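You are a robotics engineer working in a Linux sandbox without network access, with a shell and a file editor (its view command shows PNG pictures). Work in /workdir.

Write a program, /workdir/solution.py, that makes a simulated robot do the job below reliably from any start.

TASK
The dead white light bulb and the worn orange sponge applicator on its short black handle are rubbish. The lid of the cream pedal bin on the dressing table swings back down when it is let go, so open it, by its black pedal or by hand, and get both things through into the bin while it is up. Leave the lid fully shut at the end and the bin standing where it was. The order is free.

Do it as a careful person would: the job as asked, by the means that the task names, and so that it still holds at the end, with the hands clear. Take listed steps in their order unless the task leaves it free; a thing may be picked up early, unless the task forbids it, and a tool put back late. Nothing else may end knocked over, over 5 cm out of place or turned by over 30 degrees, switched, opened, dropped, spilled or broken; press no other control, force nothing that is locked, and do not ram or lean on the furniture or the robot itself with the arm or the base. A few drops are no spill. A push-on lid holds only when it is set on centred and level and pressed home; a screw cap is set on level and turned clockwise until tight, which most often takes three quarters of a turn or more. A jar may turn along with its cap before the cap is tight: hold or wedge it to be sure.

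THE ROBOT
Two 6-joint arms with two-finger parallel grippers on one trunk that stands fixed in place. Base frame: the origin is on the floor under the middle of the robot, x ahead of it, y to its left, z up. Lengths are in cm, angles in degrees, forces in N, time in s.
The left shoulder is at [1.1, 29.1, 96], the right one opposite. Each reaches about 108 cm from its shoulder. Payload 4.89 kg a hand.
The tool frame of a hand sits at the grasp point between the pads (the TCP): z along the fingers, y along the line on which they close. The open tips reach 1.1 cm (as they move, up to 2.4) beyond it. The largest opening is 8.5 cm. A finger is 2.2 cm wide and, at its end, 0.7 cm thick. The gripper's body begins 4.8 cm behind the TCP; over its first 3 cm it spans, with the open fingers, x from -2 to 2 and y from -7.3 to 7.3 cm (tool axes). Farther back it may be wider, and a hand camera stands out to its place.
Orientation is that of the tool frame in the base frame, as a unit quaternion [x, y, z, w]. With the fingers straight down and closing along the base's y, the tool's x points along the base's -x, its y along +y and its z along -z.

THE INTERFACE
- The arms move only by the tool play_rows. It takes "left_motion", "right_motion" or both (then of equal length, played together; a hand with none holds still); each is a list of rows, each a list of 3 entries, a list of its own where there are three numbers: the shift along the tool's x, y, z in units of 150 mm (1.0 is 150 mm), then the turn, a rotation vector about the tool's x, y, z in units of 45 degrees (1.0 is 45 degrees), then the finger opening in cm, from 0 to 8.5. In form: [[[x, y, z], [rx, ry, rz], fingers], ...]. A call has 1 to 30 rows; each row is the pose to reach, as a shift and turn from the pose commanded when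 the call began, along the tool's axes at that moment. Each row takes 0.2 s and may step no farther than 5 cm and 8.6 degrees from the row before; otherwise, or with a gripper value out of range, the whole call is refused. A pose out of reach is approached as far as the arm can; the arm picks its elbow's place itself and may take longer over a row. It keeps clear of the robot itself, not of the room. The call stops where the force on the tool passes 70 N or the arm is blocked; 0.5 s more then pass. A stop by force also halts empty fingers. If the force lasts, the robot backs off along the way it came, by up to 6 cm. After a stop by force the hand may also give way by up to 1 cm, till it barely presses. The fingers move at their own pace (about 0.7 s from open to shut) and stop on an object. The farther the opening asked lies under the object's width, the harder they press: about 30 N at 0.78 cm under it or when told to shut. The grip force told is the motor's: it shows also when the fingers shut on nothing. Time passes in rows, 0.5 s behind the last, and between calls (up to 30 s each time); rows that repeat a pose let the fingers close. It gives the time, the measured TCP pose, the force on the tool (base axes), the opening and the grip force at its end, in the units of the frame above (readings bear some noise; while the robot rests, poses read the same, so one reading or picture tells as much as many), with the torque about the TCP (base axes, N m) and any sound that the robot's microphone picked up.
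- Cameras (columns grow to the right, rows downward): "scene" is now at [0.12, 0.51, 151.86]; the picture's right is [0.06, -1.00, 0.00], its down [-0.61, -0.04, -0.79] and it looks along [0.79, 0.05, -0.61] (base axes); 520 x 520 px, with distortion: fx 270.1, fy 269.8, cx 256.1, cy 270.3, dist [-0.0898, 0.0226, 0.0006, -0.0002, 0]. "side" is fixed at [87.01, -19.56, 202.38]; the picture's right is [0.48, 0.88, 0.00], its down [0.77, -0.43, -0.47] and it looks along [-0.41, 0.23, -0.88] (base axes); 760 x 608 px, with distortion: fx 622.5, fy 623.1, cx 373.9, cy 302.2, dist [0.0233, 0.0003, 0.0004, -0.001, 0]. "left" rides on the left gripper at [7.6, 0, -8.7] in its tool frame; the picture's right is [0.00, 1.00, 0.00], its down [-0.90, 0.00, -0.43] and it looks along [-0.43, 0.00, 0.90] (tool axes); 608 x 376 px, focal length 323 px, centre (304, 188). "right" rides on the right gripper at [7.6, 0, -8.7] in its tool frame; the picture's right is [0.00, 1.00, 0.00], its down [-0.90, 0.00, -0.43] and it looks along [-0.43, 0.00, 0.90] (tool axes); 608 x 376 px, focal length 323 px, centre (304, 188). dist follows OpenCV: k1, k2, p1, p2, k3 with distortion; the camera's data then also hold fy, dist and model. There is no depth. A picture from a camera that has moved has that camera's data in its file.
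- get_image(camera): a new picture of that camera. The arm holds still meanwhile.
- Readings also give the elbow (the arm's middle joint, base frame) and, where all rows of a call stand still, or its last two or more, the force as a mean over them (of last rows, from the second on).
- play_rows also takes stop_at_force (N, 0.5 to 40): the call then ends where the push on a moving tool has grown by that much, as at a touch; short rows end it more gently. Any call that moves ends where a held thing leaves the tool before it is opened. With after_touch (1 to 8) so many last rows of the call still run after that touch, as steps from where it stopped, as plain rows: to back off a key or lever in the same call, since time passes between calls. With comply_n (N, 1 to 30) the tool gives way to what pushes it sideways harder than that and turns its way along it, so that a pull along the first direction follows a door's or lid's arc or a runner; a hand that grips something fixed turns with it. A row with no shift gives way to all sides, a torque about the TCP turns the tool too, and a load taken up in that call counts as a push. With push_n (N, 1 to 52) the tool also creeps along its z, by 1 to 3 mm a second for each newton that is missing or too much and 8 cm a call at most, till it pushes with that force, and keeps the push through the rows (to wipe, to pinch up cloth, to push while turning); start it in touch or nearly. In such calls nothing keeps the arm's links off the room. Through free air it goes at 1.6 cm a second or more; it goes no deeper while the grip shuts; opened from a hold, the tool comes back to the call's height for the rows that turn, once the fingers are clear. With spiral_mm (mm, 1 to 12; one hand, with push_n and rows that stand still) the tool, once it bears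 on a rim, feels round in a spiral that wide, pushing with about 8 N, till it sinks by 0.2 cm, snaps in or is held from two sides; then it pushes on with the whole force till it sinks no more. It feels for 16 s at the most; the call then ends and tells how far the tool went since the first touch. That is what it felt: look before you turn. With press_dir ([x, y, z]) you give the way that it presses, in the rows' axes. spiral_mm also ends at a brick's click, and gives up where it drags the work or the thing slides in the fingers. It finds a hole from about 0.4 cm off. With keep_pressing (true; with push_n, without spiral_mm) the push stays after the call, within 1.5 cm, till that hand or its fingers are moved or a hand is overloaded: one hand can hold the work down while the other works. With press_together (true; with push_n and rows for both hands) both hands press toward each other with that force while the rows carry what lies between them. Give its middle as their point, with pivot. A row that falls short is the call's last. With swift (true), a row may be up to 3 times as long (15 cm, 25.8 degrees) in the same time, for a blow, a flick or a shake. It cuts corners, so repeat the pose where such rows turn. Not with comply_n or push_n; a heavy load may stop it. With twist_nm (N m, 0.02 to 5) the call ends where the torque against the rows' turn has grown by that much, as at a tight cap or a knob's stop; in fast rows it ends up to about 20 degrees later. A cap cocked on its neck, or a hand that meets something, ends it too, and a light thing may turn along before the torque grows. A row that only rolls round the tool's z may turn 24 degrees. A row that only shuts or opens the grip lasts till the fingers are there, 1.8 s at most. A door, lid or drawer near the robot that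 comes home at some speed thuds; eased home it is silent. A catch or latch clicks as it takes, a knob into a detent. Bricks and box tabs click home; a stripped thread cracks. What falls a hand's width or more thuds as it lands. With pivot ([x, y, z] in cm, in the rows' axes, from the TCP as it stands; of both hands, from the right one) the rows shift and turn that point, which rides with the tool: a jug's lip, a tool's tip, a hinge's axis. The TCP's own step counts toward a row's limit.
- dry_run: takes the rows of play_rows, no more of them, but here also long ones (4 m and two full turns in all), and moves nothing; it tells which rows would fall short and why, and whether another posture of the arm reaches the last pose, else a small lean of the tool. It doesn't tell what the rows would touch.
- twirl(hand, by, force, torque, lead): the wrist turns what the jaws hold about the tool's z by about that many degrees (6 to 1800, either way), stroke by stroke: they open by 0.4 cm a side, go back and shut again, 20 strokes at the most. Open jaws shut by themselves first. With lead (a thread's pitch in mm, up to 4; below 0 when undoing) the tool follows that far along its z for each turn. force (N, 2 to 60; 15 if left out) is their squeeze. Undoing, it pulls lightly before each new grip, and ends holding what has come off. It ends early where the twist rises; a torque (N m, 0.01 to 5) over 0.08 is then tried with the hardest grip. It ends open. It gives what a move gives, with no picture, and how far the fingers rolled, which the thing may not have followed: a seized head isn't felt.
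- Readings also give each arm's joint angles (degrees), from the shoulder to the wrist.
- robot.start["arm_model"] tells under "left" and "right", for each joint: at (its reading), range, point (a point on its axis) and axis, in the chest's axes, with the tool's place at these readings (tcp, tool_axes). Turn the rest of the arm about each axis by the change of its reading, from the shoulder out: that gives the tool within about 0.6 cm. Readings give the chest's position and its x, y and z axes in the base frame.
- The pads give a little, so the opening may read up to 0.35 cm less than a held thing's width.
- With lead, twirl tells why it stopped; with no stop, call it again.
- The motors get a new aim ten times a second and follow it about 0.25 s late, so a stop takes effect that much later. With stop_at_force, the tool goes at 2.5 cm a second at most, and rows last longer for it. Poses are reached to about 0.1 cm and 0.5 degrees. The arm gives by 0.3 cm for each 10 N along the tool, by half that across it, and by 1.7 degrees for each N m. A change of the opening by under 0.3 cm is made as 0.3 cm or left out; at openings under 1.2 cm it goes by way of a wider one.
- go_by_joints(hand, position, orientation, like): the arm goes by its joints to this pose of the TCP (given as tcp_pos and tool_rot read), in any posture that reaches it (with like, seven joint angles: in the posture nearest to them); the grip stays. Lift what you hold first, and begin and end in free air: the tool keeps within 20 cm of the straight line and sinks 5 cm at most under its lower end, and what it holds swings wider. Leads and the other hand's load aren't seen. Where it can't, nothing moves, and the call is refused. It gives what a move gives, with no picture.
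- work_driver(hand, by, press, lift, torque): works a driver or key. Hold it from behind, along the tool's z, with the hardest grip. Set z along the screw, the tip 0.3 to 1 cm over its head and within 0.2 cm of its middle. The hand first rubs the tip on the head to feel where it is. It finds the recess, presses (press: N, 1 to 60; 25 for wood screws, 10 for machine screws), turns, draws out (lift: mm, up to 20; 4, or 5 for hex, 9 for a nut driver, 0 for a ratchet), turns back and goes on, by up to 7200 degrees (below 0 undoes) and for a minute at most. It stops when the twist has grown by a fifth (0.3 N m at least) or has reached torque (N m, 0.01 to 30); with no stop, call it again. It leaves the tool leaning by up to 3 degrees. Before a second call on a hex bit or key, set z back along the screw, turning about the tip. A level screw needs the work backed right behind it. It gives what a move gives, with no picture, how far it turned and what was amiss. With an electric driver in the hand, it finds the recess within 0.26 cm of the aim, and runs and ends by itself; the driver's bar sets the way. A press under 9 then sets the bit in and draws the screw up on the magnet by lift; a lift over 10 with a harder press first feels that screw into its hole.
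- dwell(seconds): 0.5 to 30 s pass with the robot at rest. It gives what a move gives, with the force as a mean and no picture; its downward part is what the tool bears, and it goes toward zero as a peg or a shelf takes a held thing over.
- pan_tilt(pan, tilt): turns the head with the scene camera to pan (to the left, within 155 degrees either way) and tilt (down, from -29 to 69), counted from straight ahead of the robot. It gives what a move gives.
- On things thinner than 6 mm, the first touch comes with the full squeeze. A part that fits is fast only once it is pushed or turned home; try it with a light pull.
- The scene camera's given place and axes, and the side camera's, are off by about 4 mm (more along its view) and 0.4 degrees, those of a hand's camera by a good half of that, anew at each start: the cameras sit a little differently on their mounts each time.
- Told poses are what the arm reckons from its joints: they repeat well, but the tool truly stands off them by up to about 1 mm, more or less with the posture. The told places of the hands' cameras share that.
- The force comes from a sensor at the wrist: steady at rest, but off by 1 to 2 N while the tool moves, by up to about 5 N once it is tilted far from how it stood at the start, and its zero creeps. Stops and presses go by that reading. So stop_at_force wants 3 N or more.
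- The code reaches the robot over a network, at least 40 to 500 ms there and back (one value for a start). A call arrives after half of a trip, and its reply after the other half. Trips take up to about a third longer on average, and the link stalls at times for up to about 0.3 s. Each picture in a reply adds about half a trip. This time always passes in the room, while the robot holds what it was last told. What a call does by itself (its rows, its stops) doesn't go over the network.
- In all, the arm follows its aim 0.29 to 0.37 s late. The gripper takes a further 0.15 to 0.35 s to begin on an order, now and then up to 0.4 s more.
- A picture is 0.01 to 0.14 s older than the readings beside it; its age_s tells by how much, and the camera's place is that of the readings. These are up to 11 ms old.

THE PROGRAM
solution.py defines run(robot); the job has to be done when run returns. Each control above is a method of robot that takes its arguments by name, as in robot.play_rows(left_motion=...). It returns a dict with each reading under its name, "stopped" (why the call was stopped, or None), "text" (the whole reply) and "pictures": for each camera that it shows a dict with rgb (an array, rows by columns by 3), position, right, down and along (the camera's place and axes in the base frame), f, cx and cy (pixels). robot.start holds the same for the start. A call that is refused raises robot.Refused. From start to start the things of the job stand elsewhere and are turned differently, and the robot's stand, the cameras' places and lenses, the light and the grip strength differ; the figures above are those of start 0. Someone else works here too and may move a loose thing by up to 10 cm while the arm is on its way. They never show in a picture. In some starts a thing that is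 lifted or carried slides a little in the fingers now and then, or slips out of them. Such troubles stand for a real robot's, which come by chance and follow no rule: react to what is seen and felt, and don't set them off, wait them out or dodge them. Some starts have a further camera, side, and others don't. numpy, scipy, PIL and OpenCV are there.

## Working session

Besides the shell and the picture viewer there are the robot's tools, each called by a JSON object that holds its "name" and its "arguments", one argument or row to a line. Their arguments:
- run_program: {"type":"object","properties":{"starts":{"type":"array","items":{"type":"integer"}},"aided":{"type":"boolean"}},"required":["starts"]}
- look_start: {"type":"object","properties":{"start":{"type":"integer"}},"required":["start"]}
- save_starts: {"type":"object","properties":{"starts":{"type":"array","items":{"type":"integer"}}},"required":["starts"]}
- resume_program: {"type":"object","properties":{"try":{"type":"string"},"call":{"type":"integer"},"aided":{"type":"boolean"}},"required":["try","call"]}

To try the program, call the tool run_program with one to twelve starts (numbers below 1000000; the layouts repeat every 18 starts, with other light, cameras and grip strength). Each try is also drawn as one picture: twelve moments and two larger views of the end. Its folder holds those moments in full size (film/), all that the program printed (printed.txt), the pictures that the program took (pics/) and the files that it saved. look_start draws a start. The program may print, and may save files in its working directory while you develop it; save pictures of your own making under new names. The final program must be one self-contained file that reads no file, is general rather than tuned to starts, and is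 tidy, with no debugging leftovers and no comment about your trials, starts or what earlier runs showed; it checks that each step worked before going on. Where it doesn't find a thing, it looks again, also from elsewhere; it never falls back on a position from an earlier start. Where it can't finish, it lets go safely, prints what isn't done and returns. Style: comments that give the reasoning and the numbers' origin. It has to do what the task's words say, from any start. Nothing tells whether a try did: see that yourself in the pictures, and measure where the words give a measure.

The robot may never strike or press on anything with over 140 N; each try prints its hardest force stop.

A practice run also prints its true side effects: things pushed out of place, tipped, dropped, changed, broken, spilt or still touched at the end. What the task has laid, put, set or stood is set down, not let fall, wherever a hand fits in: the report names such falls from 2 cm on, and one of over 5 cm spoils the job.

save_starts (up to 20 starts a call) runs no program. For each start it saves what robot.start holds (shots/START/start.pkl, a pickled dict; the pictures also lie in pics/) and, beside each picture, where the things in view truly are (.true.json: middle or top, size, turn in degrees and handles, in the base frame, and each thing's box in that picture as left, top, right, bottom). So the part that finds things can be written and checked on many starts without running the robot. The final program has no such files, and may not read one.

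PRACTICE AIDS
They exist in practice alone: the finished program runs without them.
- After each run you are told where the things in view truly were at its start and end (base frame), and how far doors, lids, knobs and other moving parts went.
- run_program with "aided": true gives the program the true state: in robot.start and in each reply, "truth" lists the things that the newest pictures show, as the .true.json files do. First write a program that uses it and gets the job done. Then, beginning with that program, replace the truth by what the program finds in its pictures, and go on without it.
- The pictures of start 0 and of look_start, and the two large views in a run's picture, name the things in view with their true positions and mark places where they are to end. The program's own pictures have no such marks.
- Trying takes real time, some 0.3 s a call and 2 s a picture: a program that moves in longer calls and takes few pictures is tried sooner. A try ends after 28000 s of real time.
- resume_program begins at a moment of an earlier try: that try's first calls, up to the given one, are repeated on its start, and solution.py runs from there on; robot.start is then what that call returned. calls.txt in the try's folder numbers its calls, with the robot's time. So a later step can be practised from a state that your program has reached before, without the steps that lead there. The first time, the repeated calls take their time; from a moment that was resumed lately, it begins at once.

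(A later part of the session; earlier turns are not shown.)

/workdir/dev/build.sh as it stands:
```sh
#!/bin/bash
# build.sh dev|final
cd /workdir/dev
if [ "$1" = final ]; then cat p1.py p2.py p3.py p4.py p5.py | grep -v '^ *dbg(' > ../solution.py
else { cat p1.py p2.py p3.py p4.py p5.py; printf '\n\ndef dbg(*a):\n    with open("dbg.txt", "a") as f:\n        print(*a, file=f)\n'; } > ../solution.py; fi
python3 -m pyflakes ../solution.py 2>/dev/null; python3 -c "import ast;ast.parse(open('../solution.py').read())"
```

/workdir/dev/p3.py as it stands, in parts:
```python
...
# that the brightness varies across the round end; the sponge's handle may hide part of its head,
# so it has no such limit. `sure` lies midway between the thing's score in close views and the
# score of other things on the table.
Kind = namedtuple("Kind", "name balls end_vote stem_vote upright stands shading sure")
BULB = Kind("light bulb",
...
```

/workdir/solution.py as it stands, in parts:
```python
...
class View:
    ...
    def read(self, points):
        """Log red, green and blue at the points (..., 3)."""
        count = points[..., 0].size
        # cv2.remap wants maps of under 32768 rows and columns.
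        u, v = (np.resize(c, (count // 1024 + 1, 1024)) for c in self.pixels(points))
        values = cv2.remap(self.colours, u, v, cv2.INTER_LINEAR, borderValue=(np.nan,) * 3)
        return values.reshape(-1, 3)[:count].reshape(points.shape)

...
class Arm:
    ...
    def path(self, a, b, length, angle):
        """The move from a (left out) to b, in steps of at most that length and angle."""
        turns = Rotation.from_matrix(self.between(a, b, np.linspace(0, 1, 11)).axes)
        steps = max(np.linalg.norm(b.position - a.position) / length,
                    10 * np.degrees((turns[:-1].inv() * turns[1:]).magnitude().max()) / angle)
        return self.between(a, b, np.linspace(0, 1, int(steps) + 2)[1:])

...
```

View /workdir/dev/chk14.png

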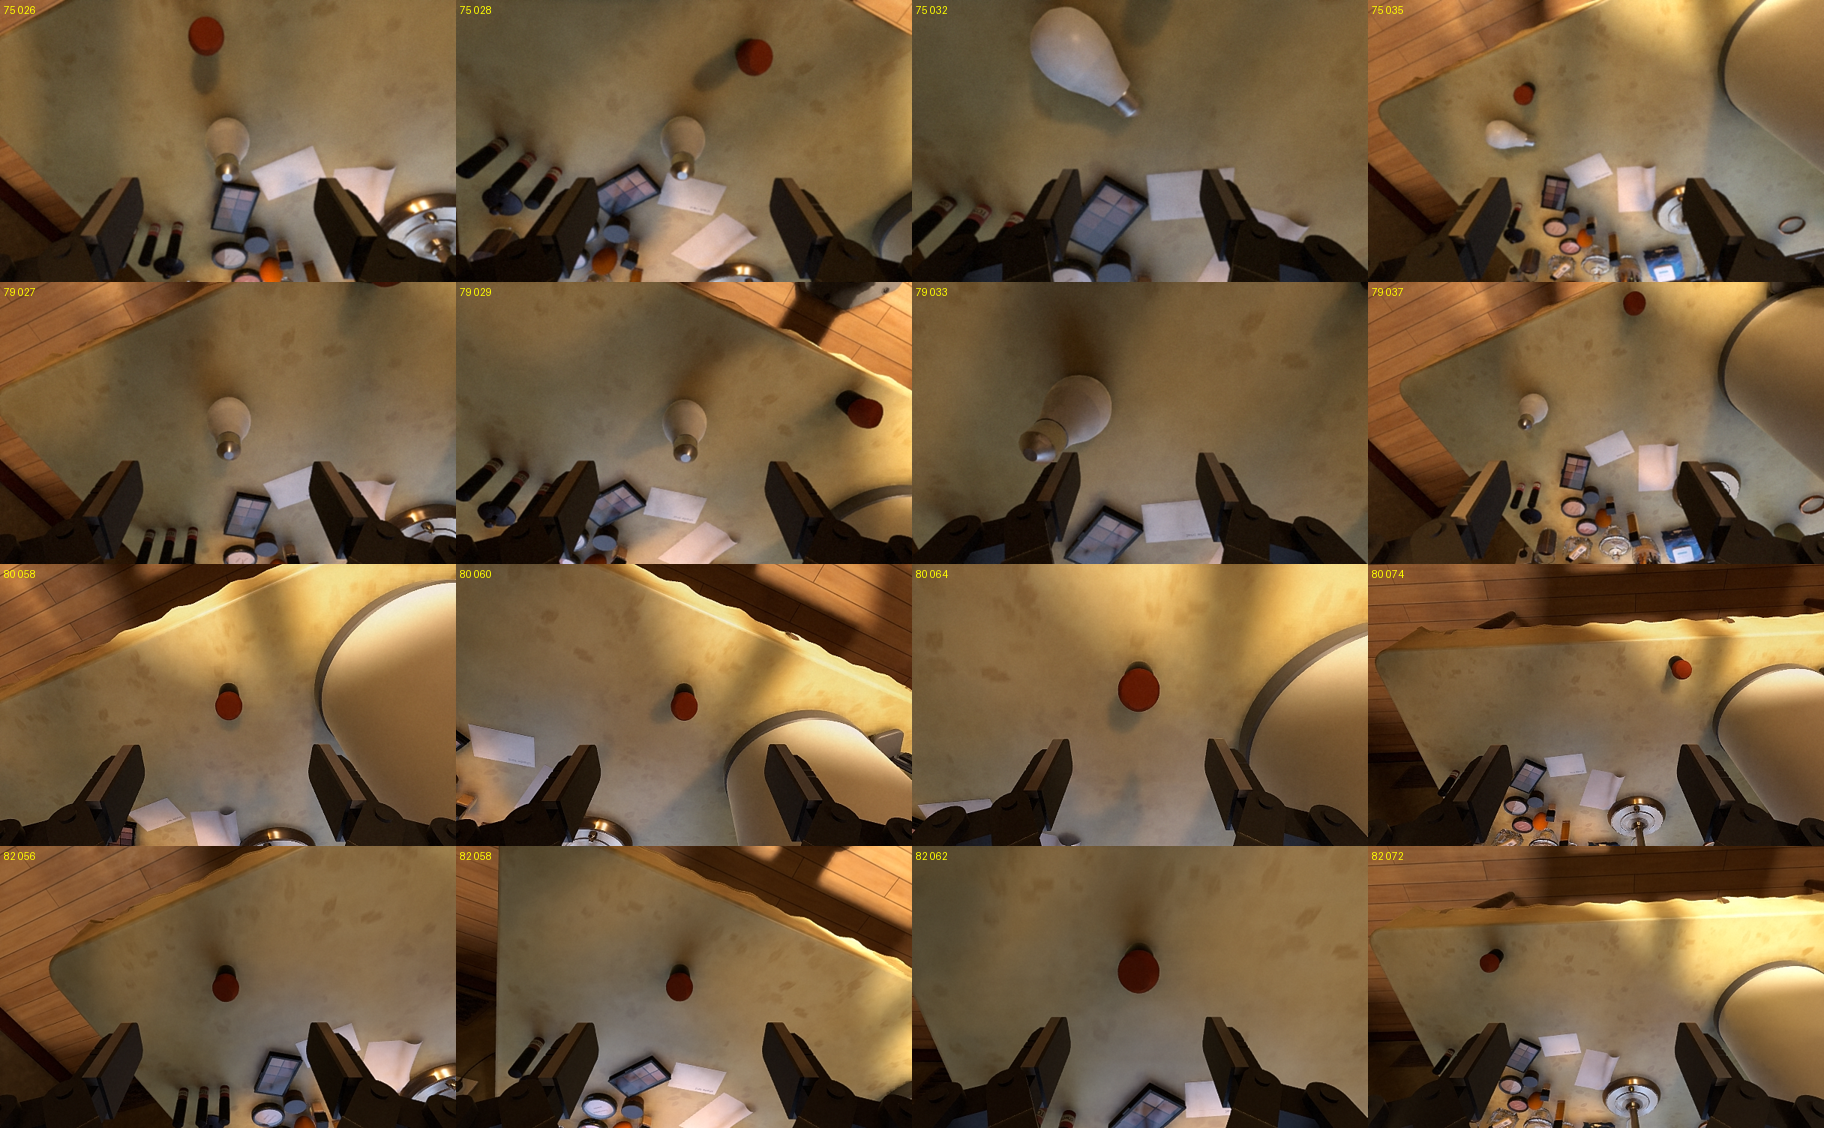

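```bash
cd /workdir/dev; python3 - <<'E'
f='p3.py'
s=open(f).read()
old="""# so it has no such limit. `sure` lies midway between the thing's score in close views and the
# score of other things on the table.
"""
new="""# so it has no such limit. `sure` lies between the thing's score in close views and what clutter
# commonly reaches; a thing has to pass it twice, from different places, before it is touched.
"""
assert old in s
open(f,'w').write(s.replace(old,new))
E
./build.sh final; awk 'length>100' ../solution.py; diff final_v1.py ../solution.py; cp ../solution.py final_v2.py; grep -l slipped ../runs/*/printed.txt
```

```text
234,235c234,235
< # so it has no such limit. `sure` lies midway between the thing's score in close views and the
< # score of other things on the table.
---
> # so it has no such limit. `sure` lies between the thing's score in close views and what clutter
> # commonly reaches; a thing has to pass it twice, from different places, before it is touched.
../runs/009_start61/printed.txt
../runs/010_start61/printed.txt
../runs/011_start10/printed.txt
../runs/011_start13/printed.txt
../runs/011_start3/printed.txt
../runs/011_start4/printed.txt
../runs/011_start6/printed.txt
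../runs/011_start8/printed.txt
../runs/012_start12/printed.txt
../runs/012_start13/printed.txt
../runs/012_start14/printed.txt
../runs/012_start15/printed.txt
../runs/012_start5/printed.txt
../runs/012_start8/printed.txt
../runs/013_start14/printed.txt
../runs/013_start4/printed.txt
../runs/013_start8/printed.txt
```

{"name": "run_program", "arguments": {
  "starts": [87,88,89,1001,2046,3187,4560,5923,7310,8755,12345,20008]
}}

```text
start 87: the program ran to its end; ended at 181 s after 79 calls; force stops 0; side effects: none; picture: runs/015_start87/film.png
truly, at the start (base frame, cm): pedal bin lid middle [64.3, 5.7, 112.3], turned to -0.0 degrees (shut 0.0, open 94.0); sponge applicator middle [62.1, -51.3, 79.1], turned 21.0 degrees; pedal bin middle [64.4, 5.7, 93.2], turned -102.0 degrees; warm white light bulb middle [47.9, -17.1, 81.2], turned -127.0 degrees
truly, at the end (base frame, cm): pedal bin lid middle [64.3, 5.7, 112.3], turned to -0.0 degrees (shut 0.0, open 94.0); sponge applicator middle [60.1, -0.6, 80.0], turned -115.0 degrees; pedal bin middle [64.4, 5.7, 93.2], turned -102.0 degrees; warm white light bulb middle [71.6, 9.2, 80.8], turned -149.0 degrees
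truly, parts that move: pedal bin lid turns from 0 (shut) to 94 (open) degrees: -0 at the start, -0 to 68.2 on the way, -0 at the end; pedal turns from 0 (shut) to 6 (open) degrees: -0 at the start, -0 to 6.5 on the way, -0 at the end; mirror light knob turns from 0 (shut) to 120 (open) degrees: 0 at the start, 0 to 0 on the way, 0 at the end; silver hair clip arm turns from 0 (shut) to 24 (open) degrees: -0 at the start, -0 to -0 on the way, -0 at the end; mirror head turns from 0 (shut) to 180 (open) degrees: -0 at the start, -0 to -0 on the way, -0 at the end; gold hair clip arm turns from 0 (shut) to 24 (open) degrees: -0 at the start, -0 to -0 on the way, -0 at the end; palette lid turns from 0 (shut) to 135 (open) degrees: -0 at the start, -0 to -0 on the way, -0 at the end; black hair clip arm turns from 0 (shut) to 24 (open) degrees: -0 at the start, -0 to -0 on the way, -0 at the end
The light bulb is in the bin.
The sponge applicator is in the bin.
The lid is shut and the bin stands where it was.

start 88: the program ran to its end; ended at 157 s after 80 calls; force stops 0; side effects: none; picture: runs/015_start88/film.png
truly, at the start (base frame, cm): pedal bin lid middle [62.4, 17.8, 112.3], turned to -0.0 degrees (shut 0.0, open 94.0); sponge applicator middle [61.1, -16.6, 79.1], turned 61.0 degrees; pedal bin middle [62.4, 17.7, 93.2], turned -167.0 degrees; warm white light bulb middle [46.8, -9.5, 81.2], turned -92.0 degrees
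truly, at the end (base frame, cm): pedal bin lid middle [62.4, 17.8, 112.3], turned to -0.0 degrees (shut 0.0, open 94.0); sponge applicator middle [54.1, 13.1, 80.0], turned -142.0 degrees; pedal bin middle [62.4, 17.7, 93.2], turned -167.0 degrees; warm white light bulb middle [68.3, 17.5, 80.8], turned -99.0 degrees
truly, parts that move: pedal bin lid turns from 0 (shut) to 94 (open) degrees: -0 at the start, -0 to 68.2 on the way, -0 at the end; pedal turns from 0 (shut) to 6 (open) degrees: -0 at the start, -0 to 6.5 on the way, -0 at the end; silver hair clip arm turns from 0 (shut) to 24 (open) degrees: -0 at the start, -0 to -0 on the way, -0 at the end; gold hair clip arm turns from 0 (shut) to 24 (open) degrees: -0 at the start, -0 to -0 on the way, -0 at the end; black hair clip arm turns from 0 (shut) to 24 (open) degrees: -0 at the start, -0 to -0 on the way, -0 at the end; mirror light knob turns from 0 (shut) to 120 (open) degrees: 0 at the start, 0 to 0 on the way, 0 at the end; mirror head turns from 0 (shut) to 180 (open) degrees: -0 at the start, -0 to -0 on the way, -0 at the end; palette lid turns from 0 (shut) to 135 (open) degrees: -0 at the start, -0 to -0 on the way, -0 at the end
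The light bulb is in the bin.
The sponge applicator is in the bin.
The lid is shut and the bin stands where it was.

start 89: the program ran to its end; ended at 182 s after 77 calls; force stops 0; side effects: none; picture: runs/015_start89/film.png
truly, at the start (base frame, cm): pedal bin lid middle [63.3, 19.2, 112.3], turned to -0.0 degrees (shut 0.0, open 94.0); sponge applicator middle [52.0, -39.0, 79.1], turned 16.0 degrees; pedal bin middle [63.4, 19.2, 93.2], turned -97.0 degrees; warm white light bulb middle [53.4, -46.9, 81.2], turned 15.0 degrees
truly, at the end (base frame, cm): pedal bin lid middle [63.3, 19.2, 112.3], turned to -0.0 degrees (shut 0.0, open 94.0); sponge applicator middle [64.2, 18.9, 81.5], turned 176.0 degrees; pedal bin middle [63.4, 19.2, 93.2], turned -97.0 degrees; warm white light bulb middle [57.2, 20.3, 80.8], turned 73.0 degrees
truly, parts that move: pedal bin lid turns from 0 (shut) to 94 (open) degrees: -0 at the start, -0 to 68.2 on the way, -0 at the end; pedal turns from 0 (shut) to 6 (open) degrees: -0 at the start, -0 to 6.5 on the way, -0 at the end; palette lid turns from 0 (shut) to 135 (open) degrees: -0 at the start, -0 to -0 on the way, -0 at the end; mirror light knob turns from 0 (shut) to 120 (open) degrees: 0 at the start, 0 to 0 on the way, 0 at the end; mirror head turns from 0 (shut) to 180 (open) degrees: -0 at the start, -0 to -0 on the way, -0 at the end
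The light bulb is in the bin.
The sponge applicator is in the bin.
The lid is shut and the bin stands where it was.

start 1001: the program ran to its end; ended at 216 s after 115 calls; force stops 0; side effects: none; picture: runs/015_start1001/film.png
truly, at the start (base frame, cm): pedal bin lid middle [59.2, 20.4, 112.3], turned to -0.0 degrees (shut 0.0, open 94.0); sponge applicator middle [54.4, -10.5, 79.1], turned -66.0 degrees; pedal bin middle [59.3, 20.3, 93.2], turned -148.0 degrees; warm white light bulb middle [55.8, -37.3, 81.2], turned 1.0 degrees
truly, at the end (base frame, cm): pedal bin lid middle [59.2, 20.4, 112.3], turned to -0.0 degrees (shut 0.0, open 94.0); sponge applicator middle [67.2, 21.7, 80.0], turned 79.0 degrees; pedal bin middle [59.3, 20.3, 93.2], turned -148.0 degrees; warm white light bulb middle [54.2, 17.4, 80.8], turned -146.0 degrees
truly, parts that move: pedal bin lid turns from 0 (shut) to 94 (open) degrees: -0 at the start, -0 to 68.2 on the way, -0 at the end; pedal turns from 0 (shut) to 6 (open) degrees: -0 at the start, -0 to 6.5 on the way, -0 at the end; palette lid turns from 0 (shut) to 135 (open) degrees: -0 at the start, -0 to -0 on the way, -0 at the end; mirror light knob turns from 0 (shut) to 120 (open) degrees: 0 at the start, 0 to 0 on the way, 0 at the end
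The light bulb is in the bin.
The sponge applicator slipped out of the fingers.
The sponge applicator is in the bin.
The lid is shut and the bin stands where it was.

start 2046: the program ran to its end; ended at 163 s after 78 calls; force stops 0; side effects: none; picture: runs/015_start2046/film.png
truly, at the start (base frame, cm): pedal bin lid middle [69.1, -1.6, 112.3], turned to -0.0 degrees (shut 0.0, open 94.0); sponge applicator middle [47.6, -38.6, 79.1], turned -78.0 degrees; pedal bin middle [69.1, -1.7, 93.2], turned -155.0 degrees; warm white light bulb middle [56.4, -42.6, 81.2], turned -70.0 degrees
truly, at the end (base frame, cm): pedal bin lid middle [69.1, -1.6, 112.3], turned to -0.0 degrees (shut 0.0, open 94.0); sponge applicator middle [62.4, -5.2, 80.0], turned 6.0 degrees; pedal bin middle [69.1, -1.7, 93.2], turned -155.0 degrees; warm white light bulb middle [70.2, -8.5, 80.8], turned 170.0 degrees
truly, parts that move: pedal bin lid turns from 0 (shut) to 94 (open) degrees: -0 at the start, -0 to 68.2 on the way, -0 at the end; pedal turns from 0 (shut) to 6 (open) degrees: -0 at the start, -0 to 6.5 on the way, -0 at the end; silver hair clip arm turns from 0 (shut) to 24 (open) degrees: -0 at the start, -0 to -0 on the way, -0 at the end; gold hair clip arm turns from 0 (shut) to 24 (open) degrees: -0 at the start, -0 to -0 on the way, -0 at the end; mirror light knob turns from 0 (shut) to 120 (open) degrees: 0 at the start, 0 to 0 on the way, 0 at the end; black hair clip arm turns from 0 (shut) to 24 (open) degrees: -0 at the start, -0 to -0 on the way, -0 at the end; palette lid turns from 0 (shut) to 135 (open) degrees: -0 at the start, -0 to -0 on the way, -0 at the end; mirror head turns from 0 (shut) to 180 (open) degrees: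 -0 at the start, -0 to -0 on the way, -0 at the end
The light bulb is in the bin.
The sponge applicator is in the bin.
The lid is shut and the bin stands where it was.

start 3187: the program ran to its end; ended at 222 s after 113 calls; force stops 0; side effects: none; picture: runs/015_start3187/film.png
truly, at the start (base frame, cm): pedal bin lid middle [65.9, 10.9, 112.3], turned to -0.0 degrees (shut 0.0, open 94.0); sponge applicator middle [57.1, -53.1, 79.1], turned -118.0 degrees; pedal bin middle [65.9, 10.8, 93.2], turned -162.0 degrees; warm white light bulb middle [57.0, -39.7, 81.2], turned 85.0 degrees
truly, at the end (base frame, cm): pedal bin lid middle [65.9, 10.9, 112.3], turned to -0.0 degrees (shut 0.0, open 94.0); sponge applicator middle [59.6, 4.8, 80.0], turned -165.0 degrees; pedal bin middle [65.9, 10.8, 93.2], turned -162.0 degrees; warm white light bulb middle [61.6, 12.0, 80.8], turned 153.0 degrees
truly, parts that move: pedal bin lid turns from 0 (shut) to 94 (open) degrees: -0 at the start, -0 to 68.2 on the way, -0 at the end; pedal turns from 0 (shut) to 6 (open) degrees: -0 at the start, -0 to 6.5 on the way, -0 at the end; silver hair clip arm turns from 0 (shut) to 24 (open) degrees: -0 at the start, -0 to -0 on the way, -0 at the end; gold hair clip arm turns from 0 (shut) to 24 (open) degrees: -0 at the start, -0 to -0 on the way, -0 at the end; black hair clip arm turns from 0 (shut) to 24 (open) degrees: -0 at the start, -0 to -0 on the way, -0 at the end; palette lid turns from 0 (shut) to 135 (open) degrees: -0 at the start, -0 to -0 on the way, -0 at the end; mirror light knob turns from 0 (shut) to 120 (open) degrees: 0 at the start, 0 to 0 on the way, 0 at the end
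The light bulb slipped out of the fingers.
The sponge applicator is in the bin.
The light bulb is in the bin.
The lid is shut and the bin stands where it was.

start 4560: the program ran to its end; ended at 179 s after 80 calls; force stops 0; side effects: none; picture: runs/015_start4560/film.png
truly, at the start (base frame, cm): pedal bin lid middle [72.8, 4.1, 112.3], turned to -0.0 degrees (shut 0.0, open 94.0); sponge applicator middle [60.1, -22.9, 79.1], turned -99.0 degrees; pedal bin middle [72.9, 4.0, 93.2], turned -136.0 degrees; warm white light bulb middle [60.4, -42.0, 81.2], turned -164.0 degrees
truly, at the end (base frame, cm): pedal bin lid middle [72.8, 4.1, 112.3], turned to -0.0 degrees (shut 0.0, open 94.0); sponge applicator middle [81.2, -0.3, 80.0], turned 145.0 degrees; pedal bin middle [72.9, 4.0, 93.2], turned -136.0 degrees; warm white light bulb middle [64.5, 1.6, 80.8], turned -123.0 degrees
truly, parts that move: pedal bin lid turns from 0 (shut) to 94 (open) degrees: -0 at the start, -0 to 68.2 on the way, -0 at the end; pedal turns from 0 (shut) to 6 (open) degrees: -0 at the start, -0 to 6.5 on the way, -0 at the end; silver hair clip arm turns from 0 (shut) to 24 (open) degrees: -0 at the start, -0 to -0 on the way, -0 at the end; palette lid turns from 0 (shut) to 135 (open) degrees: -0 at the start, -0 to -0 on the way, -0 at the end; mirror head turns from 0 (shut) to 180 (open) degrees: -0 at the start, -0 to -0 on the way, -0 at the end; mirror light knob turns from 0 (shut) to 120 (open) degrees: 0 at the start, 0 to 0 on the way, 0 at the end
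The light bulb is in the bin.
The sponge applicator is in the bin.
The lid is shut and the bin stands where it was.

start 5923: the program ran to its end; ended at 172 s after 82 calls; force stops 0; side effects: none; picture: runs/015_start5923/film.png
truly, at the start (base frame, cm): pedal bin lid middle [65.9, 10.9, 112.3], turned to -0.0 degrees (shut 0.0, open 94.0); sponge applicator middle [57.1, -53.1, 79.1], turned -118.0 degrees; pedal bin middle [65.9, 10.8, 93.2], turned -162.0 degrees; warm white light bulb middle [57.0, -39.7, 81.2], turned 85.0 degrees
truly, at the end (base frame, cm): pedal bin lid middle [65.9, 10.9, 112.3], turned to -0.0 degrees (shut 0.0, open 94.0); sponge applicator middle [64.2, 7.3, 80.0], turned -135.0 degrees; pedal bin middle [65.9, 10.8, 93.2], turned -162.0 degrees; warm white light bulb middle [67.5, 17.1, 80.8], turned 108.0 degrees
truly, parts that move: pedal bin lid turns from 0 (shut) to 94 (open) degrees: -0 at the start, -0 to 68.2 on the way, -0 at the end; pedal turns from 0 (shut) to 6 (open) degrees: -0 at the start, -0 to 6.5 on the way, -0 at the end; silver hair clip arm turns from 0 (shut) to 24 (open) degrees: -0 at the start, -0 to -0 on the way, -0 at the end; gold hair clip arm turns from 0 (shut) to 24 (open) degrees: -0 at the start, -0 to -0 on the way, -0 at the end; palette lid turns from 0 (shut) to 135 (open) degrees: -0 at the start, -0 to -0 on the way, -0 at the end; face powder compact lid turns from 0 (shut) to 130 (open) degrees: -0 at the start, -0 to -0 on the way, -0 at the end; mirror light knob turns from 0 (shut) to 120 (open) degrees: 0 at the start, 0 to 0 on the way, 0 at the end
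The light bulb is in the bin.
The sponge applicator is in the bin.
The lid is shut and the bin stands where it was.

start 7310: the program ran to its end; ended at 156 s after 79 calls; force stops 0; side effects: none; picture: runs/015_start7310/film.png
truly, at the start (base frame, cm): pedal bin lid middle [57.4, 14.0, 112.3], turned to -0.0 degrees (shut 0.0, open 94.0); sponge applicator middle [43.7, -36.1, 79.1], turned 76.0 degrees; pedal bin middle [57.5, 13.9, 93.2], turned -140.0 degrees; warm white light bulb middle [62.7, -21.3, 81.2], turned -157.0 degrees
truly, at the end (base frame, cm): pedal bin lid middle [57.4, 14.0, 112.3], turned to -0.0 degrees (shut 0.0, open 94.0); sponge applicator middle [57.6, 18.7, 80.0], turned 136.0 degrees; pedal bin middle [57.5, 13.9, 93.2], turned -140.0 degrees; warm white light bulb middle [62.8, 12.4, 80.8], turned -104.0 degrees
truly, parts that move: pedal bin lid turns from 0 (shut) to 94 (open) degrees: -0 at the start, -0 to 68.2 on the way, -0 at the end; pedal turns from 0 (shut) to 6 (open) degrees: -0 at the start, -0 to 6.5 on the way, -0 at the end; mirror light knob turns from 0 (shut) to 120 (open) degrees: 0 at the start, 0 to 0 on the way, 0 at the end; mirror head turns from 0 (shut) to 180 (open) degrees: -0 at the start, -0 to -0 on the way, -0 at the end; palette lid turns from 0 (shut) to 135 (open) degrees: -0 at the start, -0 to -0 on the way, -0 at the end
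The light bulb is in the bin.
The sponge applicator is in the bin.
The lid is shut and the bin stands where it was.

start 8755: the program ran to its end; ended at 167 s after 77 calls; force stops 0; side effects: none; picture: runs/015_start8755/film.png
truly, at the start (base frame, cm): pedal bin lid middle [63.5, -1.9, 112.3], turned to -0.0 degrees (shut 0.0, open 94.0); sponge applicator middle [43.1, -26.6, 79.1], turned -49.0 degrees; pedal bin middle [63.6, -1.9, 93.2], turned -100.0 degrees; warm white light bulb middle [53.4, -46.6, 81.2], turned 1.0 degrees
truly, at the end (base frame, cm): pedal bin lid middle [63.5, -1.9, 112.3], turned to -0.0 degrees (shut 0.0, open 94.0); sponge applicator middle [71.3, 0.1, 80.0], turned 126.0 degrees; pedal bin middle [63.6, -1.9, 93.2], turned -100.0 degrees; warm white light bulb middle [66.9, -6.7, 80.8], turned -161.0 degrees
truly, parts that move: pedal bin lid turns from 0 (shut) to 94 (open) degrees: -0 at the start, -0 to 68.2 on the way, -0 at the end; pedal turns from 0 (shut) to 6 (open) degrees: -0 at the start, -0 to 6.5 on the way, -0 at the end; palette lid turns from 0 (shut) to 135 (open) degrees: -0 at the start, -0 to -0 on the way, -0 at the end; mirror head turns from 0 (shut) to 180 (open) degrees: -0 at the start, -0 to -0 on the way, -0 at the end; mirror light knob turns from 0 (shut) to 120 (open) degrees: 0 at the start, 0 to 0 on the way, 0 at the end; silver hair clip arm turns from 0 (shut) to 24 (open) degrees: -0 at the start, -0 to -0 on the way, -0 at the end; gold hair clip arm turns from 0 (shut) to 24 (open) degrees: -0 at the start, -0 to -0 on the way, -0 at the end; black hair clip arm turns from 0 (shut) to 24 (open) degrees: -0 at the start, -0 to -0 on the way, -0 at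 the end
The light bulb is in the bin.
The sponge applicator is in the bin.
The lid is shut and the bin stands where it was.

start 12345: the program ran to its end; ended at 221 s after 91 calls; force stops 0; side effects: none; picture: runs/015_start12345/film.png
truly, at the start (base frame, cm): pedal bin lid middle [64.3, 5.7, 112.3], turned to -0.0 degrees (shut 0.0, open 94.0); sponge applicator middle [62.1, -51.3, 79.1], turned 21.0 degrees; pedal bin middle [64.4, 5.7, 93.2], turned -102.0 degrees; warm white light bulb middle [47.9, -17.1, 81.2], turned -127.0 degrees
truly, at the end (base frame, cm): pedal bin lid middle [64.3, 5.7, 112.3], turned to -0.0 degrees (shut 0.0, open 94.0); sponge applicator middle [73.5, 5.5, 80.7], turned 111.0 degrees; pedal bin middle [64.4, 5.7, 93.2], turned -102.0 degrees; warm white light bulb middle [69.9, 9.6, 80.8], turned -105.0 degrees
truly, parts that move: pedal bin lid turns from 0 (shut) to 94 (open) degrees: -0 at the start, -0 to 68.2 on the way, -0 at the end; pedal turns from 0 (shut) to 6 (open) degrees: -0 at the start, -0 to 6.5 on the way, -0 at the end; palette lid turns from 0 (shut) to 135 (open) degrees: -0 at the start, -0 to -0 on the way, -0 at the end; mirror head turns from 0 (shut) to 180 (open) degrees: -0 at the start, -0 to -0 on the way, -0 at the end; mirror light knob turns from 0 (shut) to 120 (open) degrees: 0 at the start, 0 to 0 on the way, 0 at the end
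The sponge applicator is in the bin.
The light bulb is in the bin.
The lid is shut and the bin stands where it was.

start 20008: the program ran to its end; ended at 170 s after 80 calls; force stops 0; side effects: none; picture: runs/015_start20008/film.png
truly, at the start (base frame, cm): pedal bin lid middle [71.4, 19.7, 112.3], turned to -0.0 degrees (shut 0.0, open 94.0); sponge applicator middle [61.0, -42.4, 79.1], turned 48.0 degrees; pedal bin middle [71.4, 19.6, 93.2], turned -173.0 degrees; warm white light bulb middle [52.6, -7.9, 81.2], turned -90.0 degrees
truly, at the end (base frame, cm): pedal bin lid middle [71.4, 19.7, 112.3], turned to -0.0 degrees (shut 0.0, open 94.0); sponge applicator middle [76.9, 19.6, 80.0], turned 120.0 degrees; pedal bin middle [71.4, 19.6, 93.2], turned -173.0 degrees; warm white light bulb middle [63.2, 18.8, 83.5], turned -84.0 degrees
truly, parts that move: pedal bin lid turns from 0 (shut) to 94 (open) degrees: -0 at the start, -0 to 68.2 on the way, -0 at the end; pedal turns from 0 (shut) to 6 (open) degrees: -0 at the start, -0 to 6.5 on the way, -0 at the end; silver hair clip arm turns from 0 (shut) to 24 (open) degrees: -0 at the start, -0 to -0 on the way, -0 at the end; gold hair clip arm turns from 0 (shut) to 24 (open) degrees: -0 at the start, -0 to -0 on the way, -0 at the end; black hair clip arm turns from 0 (shut) to 24 (open) degrees: -0 at the start, -0 to -0 on the way, -0 at the end; palette lid turns from 0 (shut) to 135 (open) degrees: -0 at the start, -0 to -0 on the way, -0 at the end; face powder compact lid turns from 0 (shut) to 130 (open) degrees: -0 at the start, -0 to -0 on the way, -0 at the end
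The light bulb is in the bin.
The sponge applicator is in the bin.
The lid is shut and the bin stands where it was.
```

```bash
cd /workdir; for s in 1001 3187 12345; do echo == $s; ls runs/015_start$s/pics | grep right.png | tr '\n' ' '; echo; done; python3 - <<'E'
from PIL import Image, ImageDraw
import glob,os
W,H=304,188
im=Image.new('RGB',(W*6,H*8))
r=0
for s in (1001,3187,12345):
    l=sorted(glob.glob(f'runs/015_start{s}/pics/*_right.png'))[2:]
    for i,f in enumerate(l[:18]):
        p=Image.open(f).convert('RGB').resize((W,H))
        ImageDraw.Draw(p).text((4,4),f'{s} {os.path.basename(f)[:3]}',fill=(255,255,0))
        if r+i//6<9: im.paste(p,(i%6*W,(r+i//6)*H))
    r+=3
im.save('dev/chk15.png')
E
cmp solution.py runs/015_start87/solution.py && echo same
```

```text
== 1001
000_right.png 003_right.png 021_right.png 023_right.png 026_right.png 028_right.png 032_right.png 054_right.png 056_right.png 059_right.png 061_right.png 065_right.png 075_right.png 078_right.png 080_right.png 082_right.png 086_right.png 098_right.png 101_right.png 103_right.png 105_right.png 109_right.png 
== 3187
000_right.png 003_right.png 021_right.png 023_right.png 026_right.png 028_right.png 032_right.png 046_right.png 048_right.png 051_right.png 053_right.png 057_right.png 078_right.png 080_right.png 083_right.png 085_right.png 089_right.png 092_right.png 095_right.png 097_right.png 099_right.png 102_right.png 
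== 12345
000_right.png 003_right.png 023_right.png 025_right.png 028_right.png 031_right.png 035_right.png 039_right.png 041_right.png 044_right.png 047_right.png 051_right.png 070_right.png 072_right.png 075_right.png 077_right.png 081_right.png 
same
```

View /workdir/dev/chk15.png

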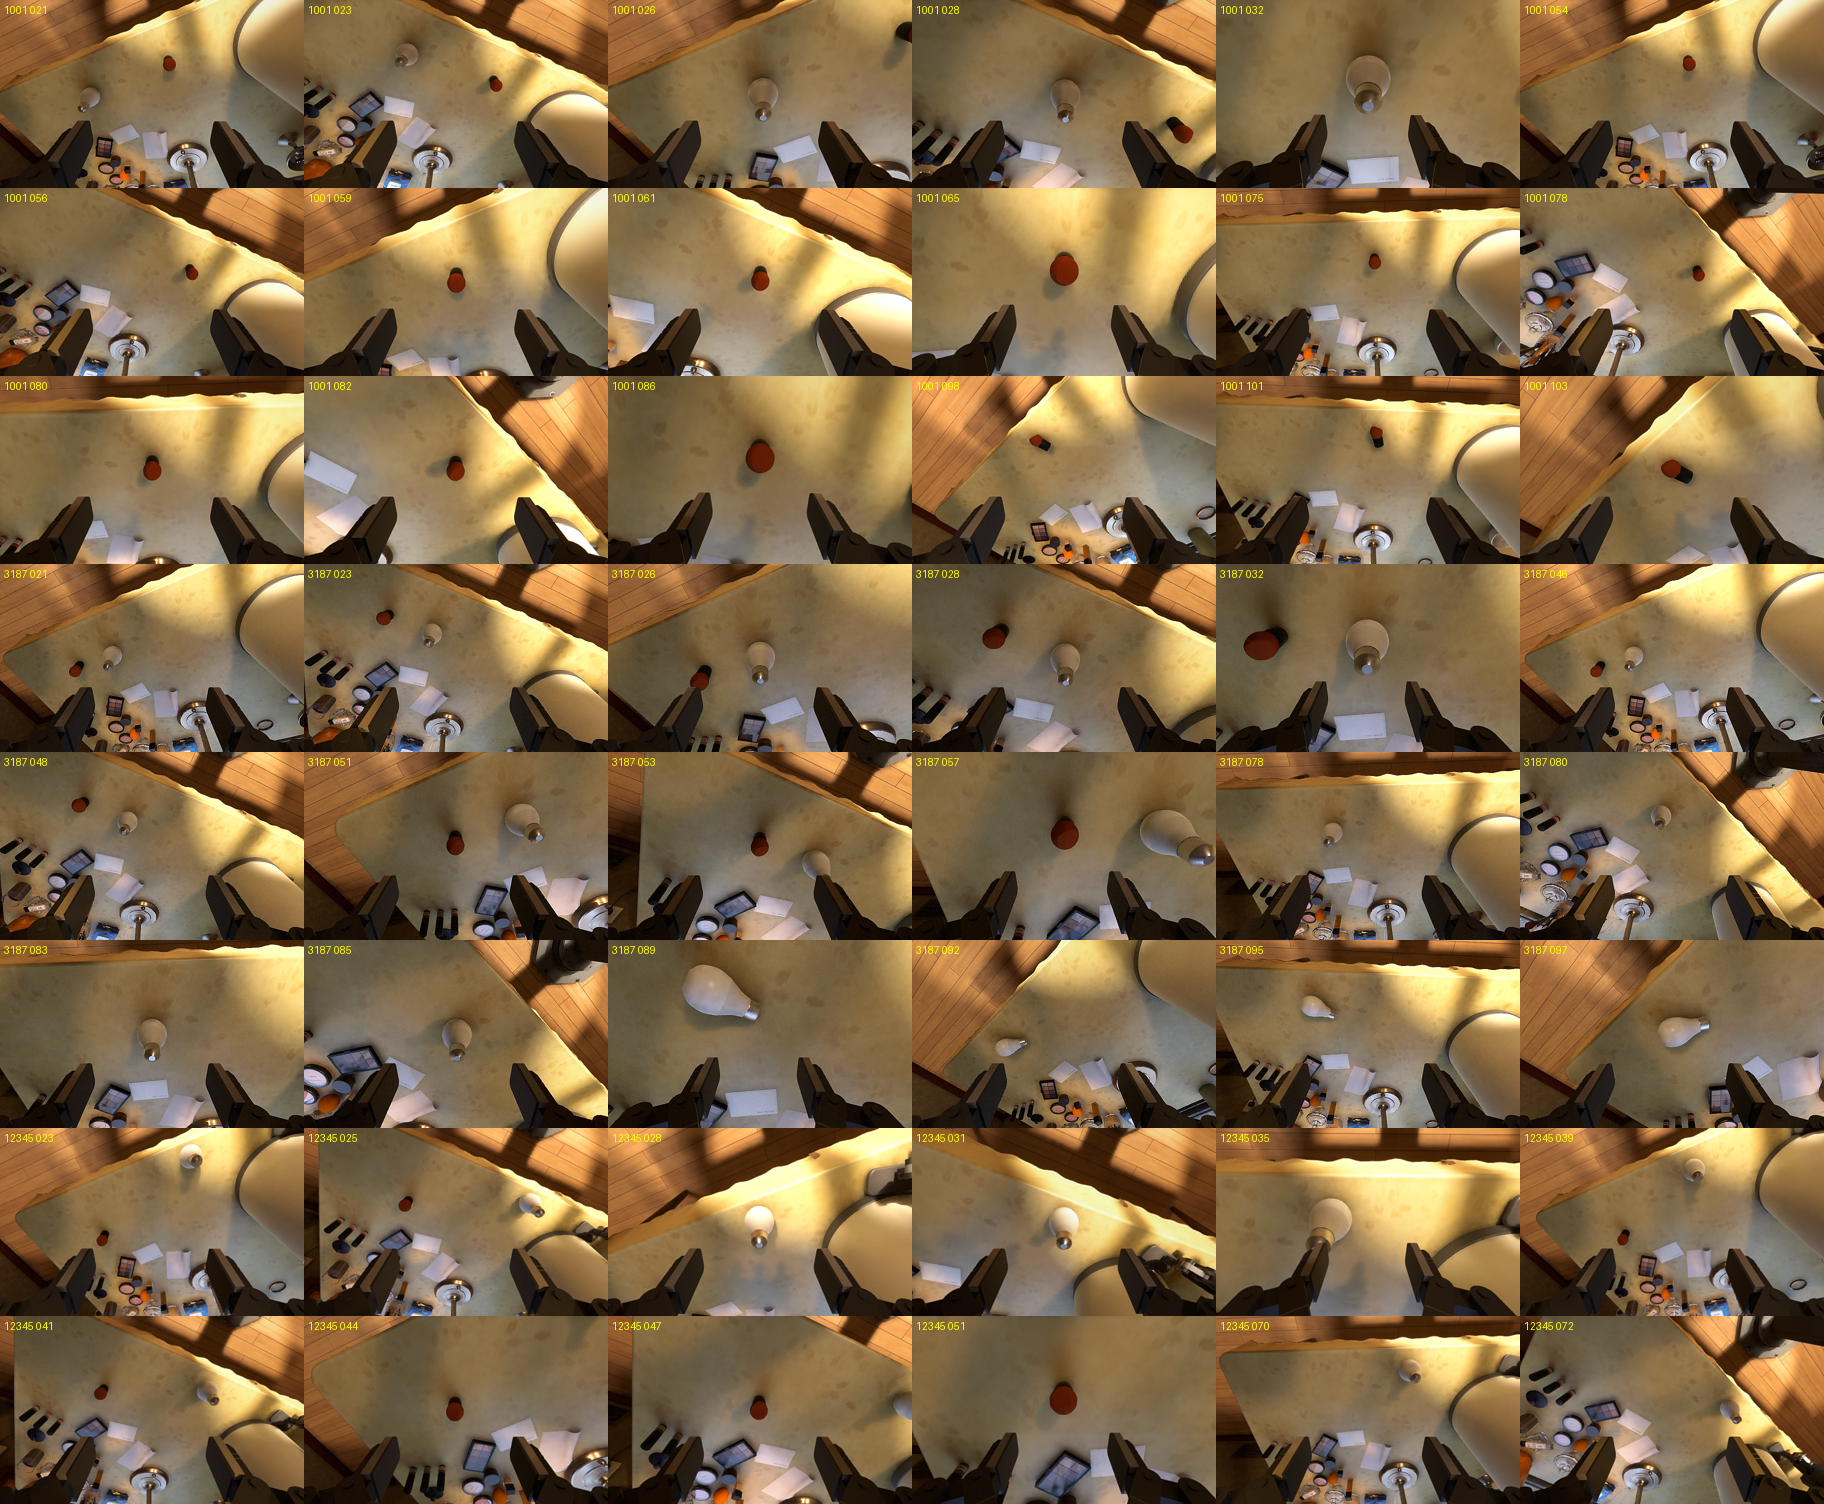

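View /workdir/runs/015_start3187/film.png

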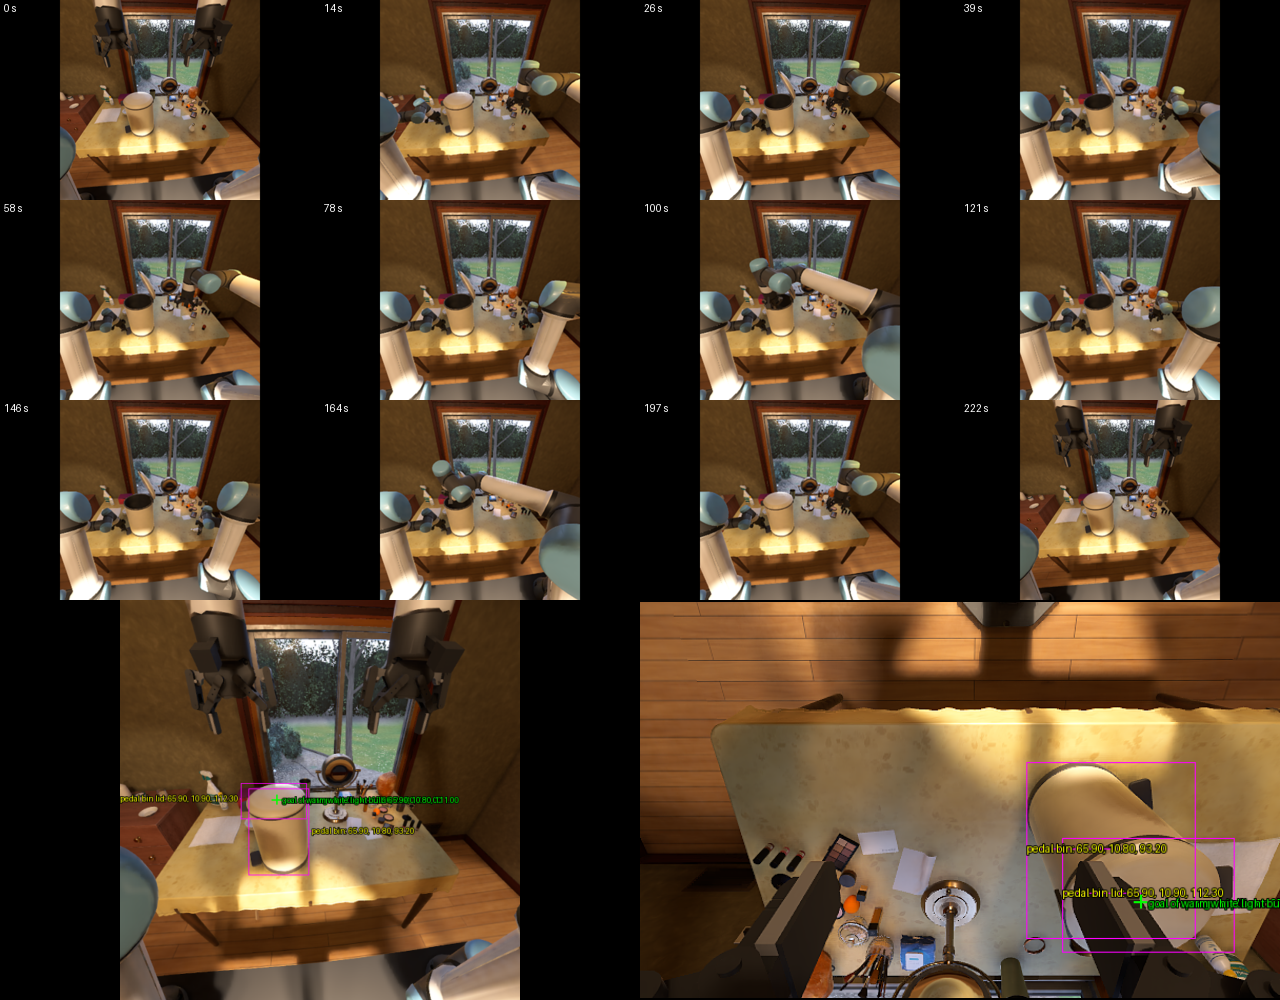

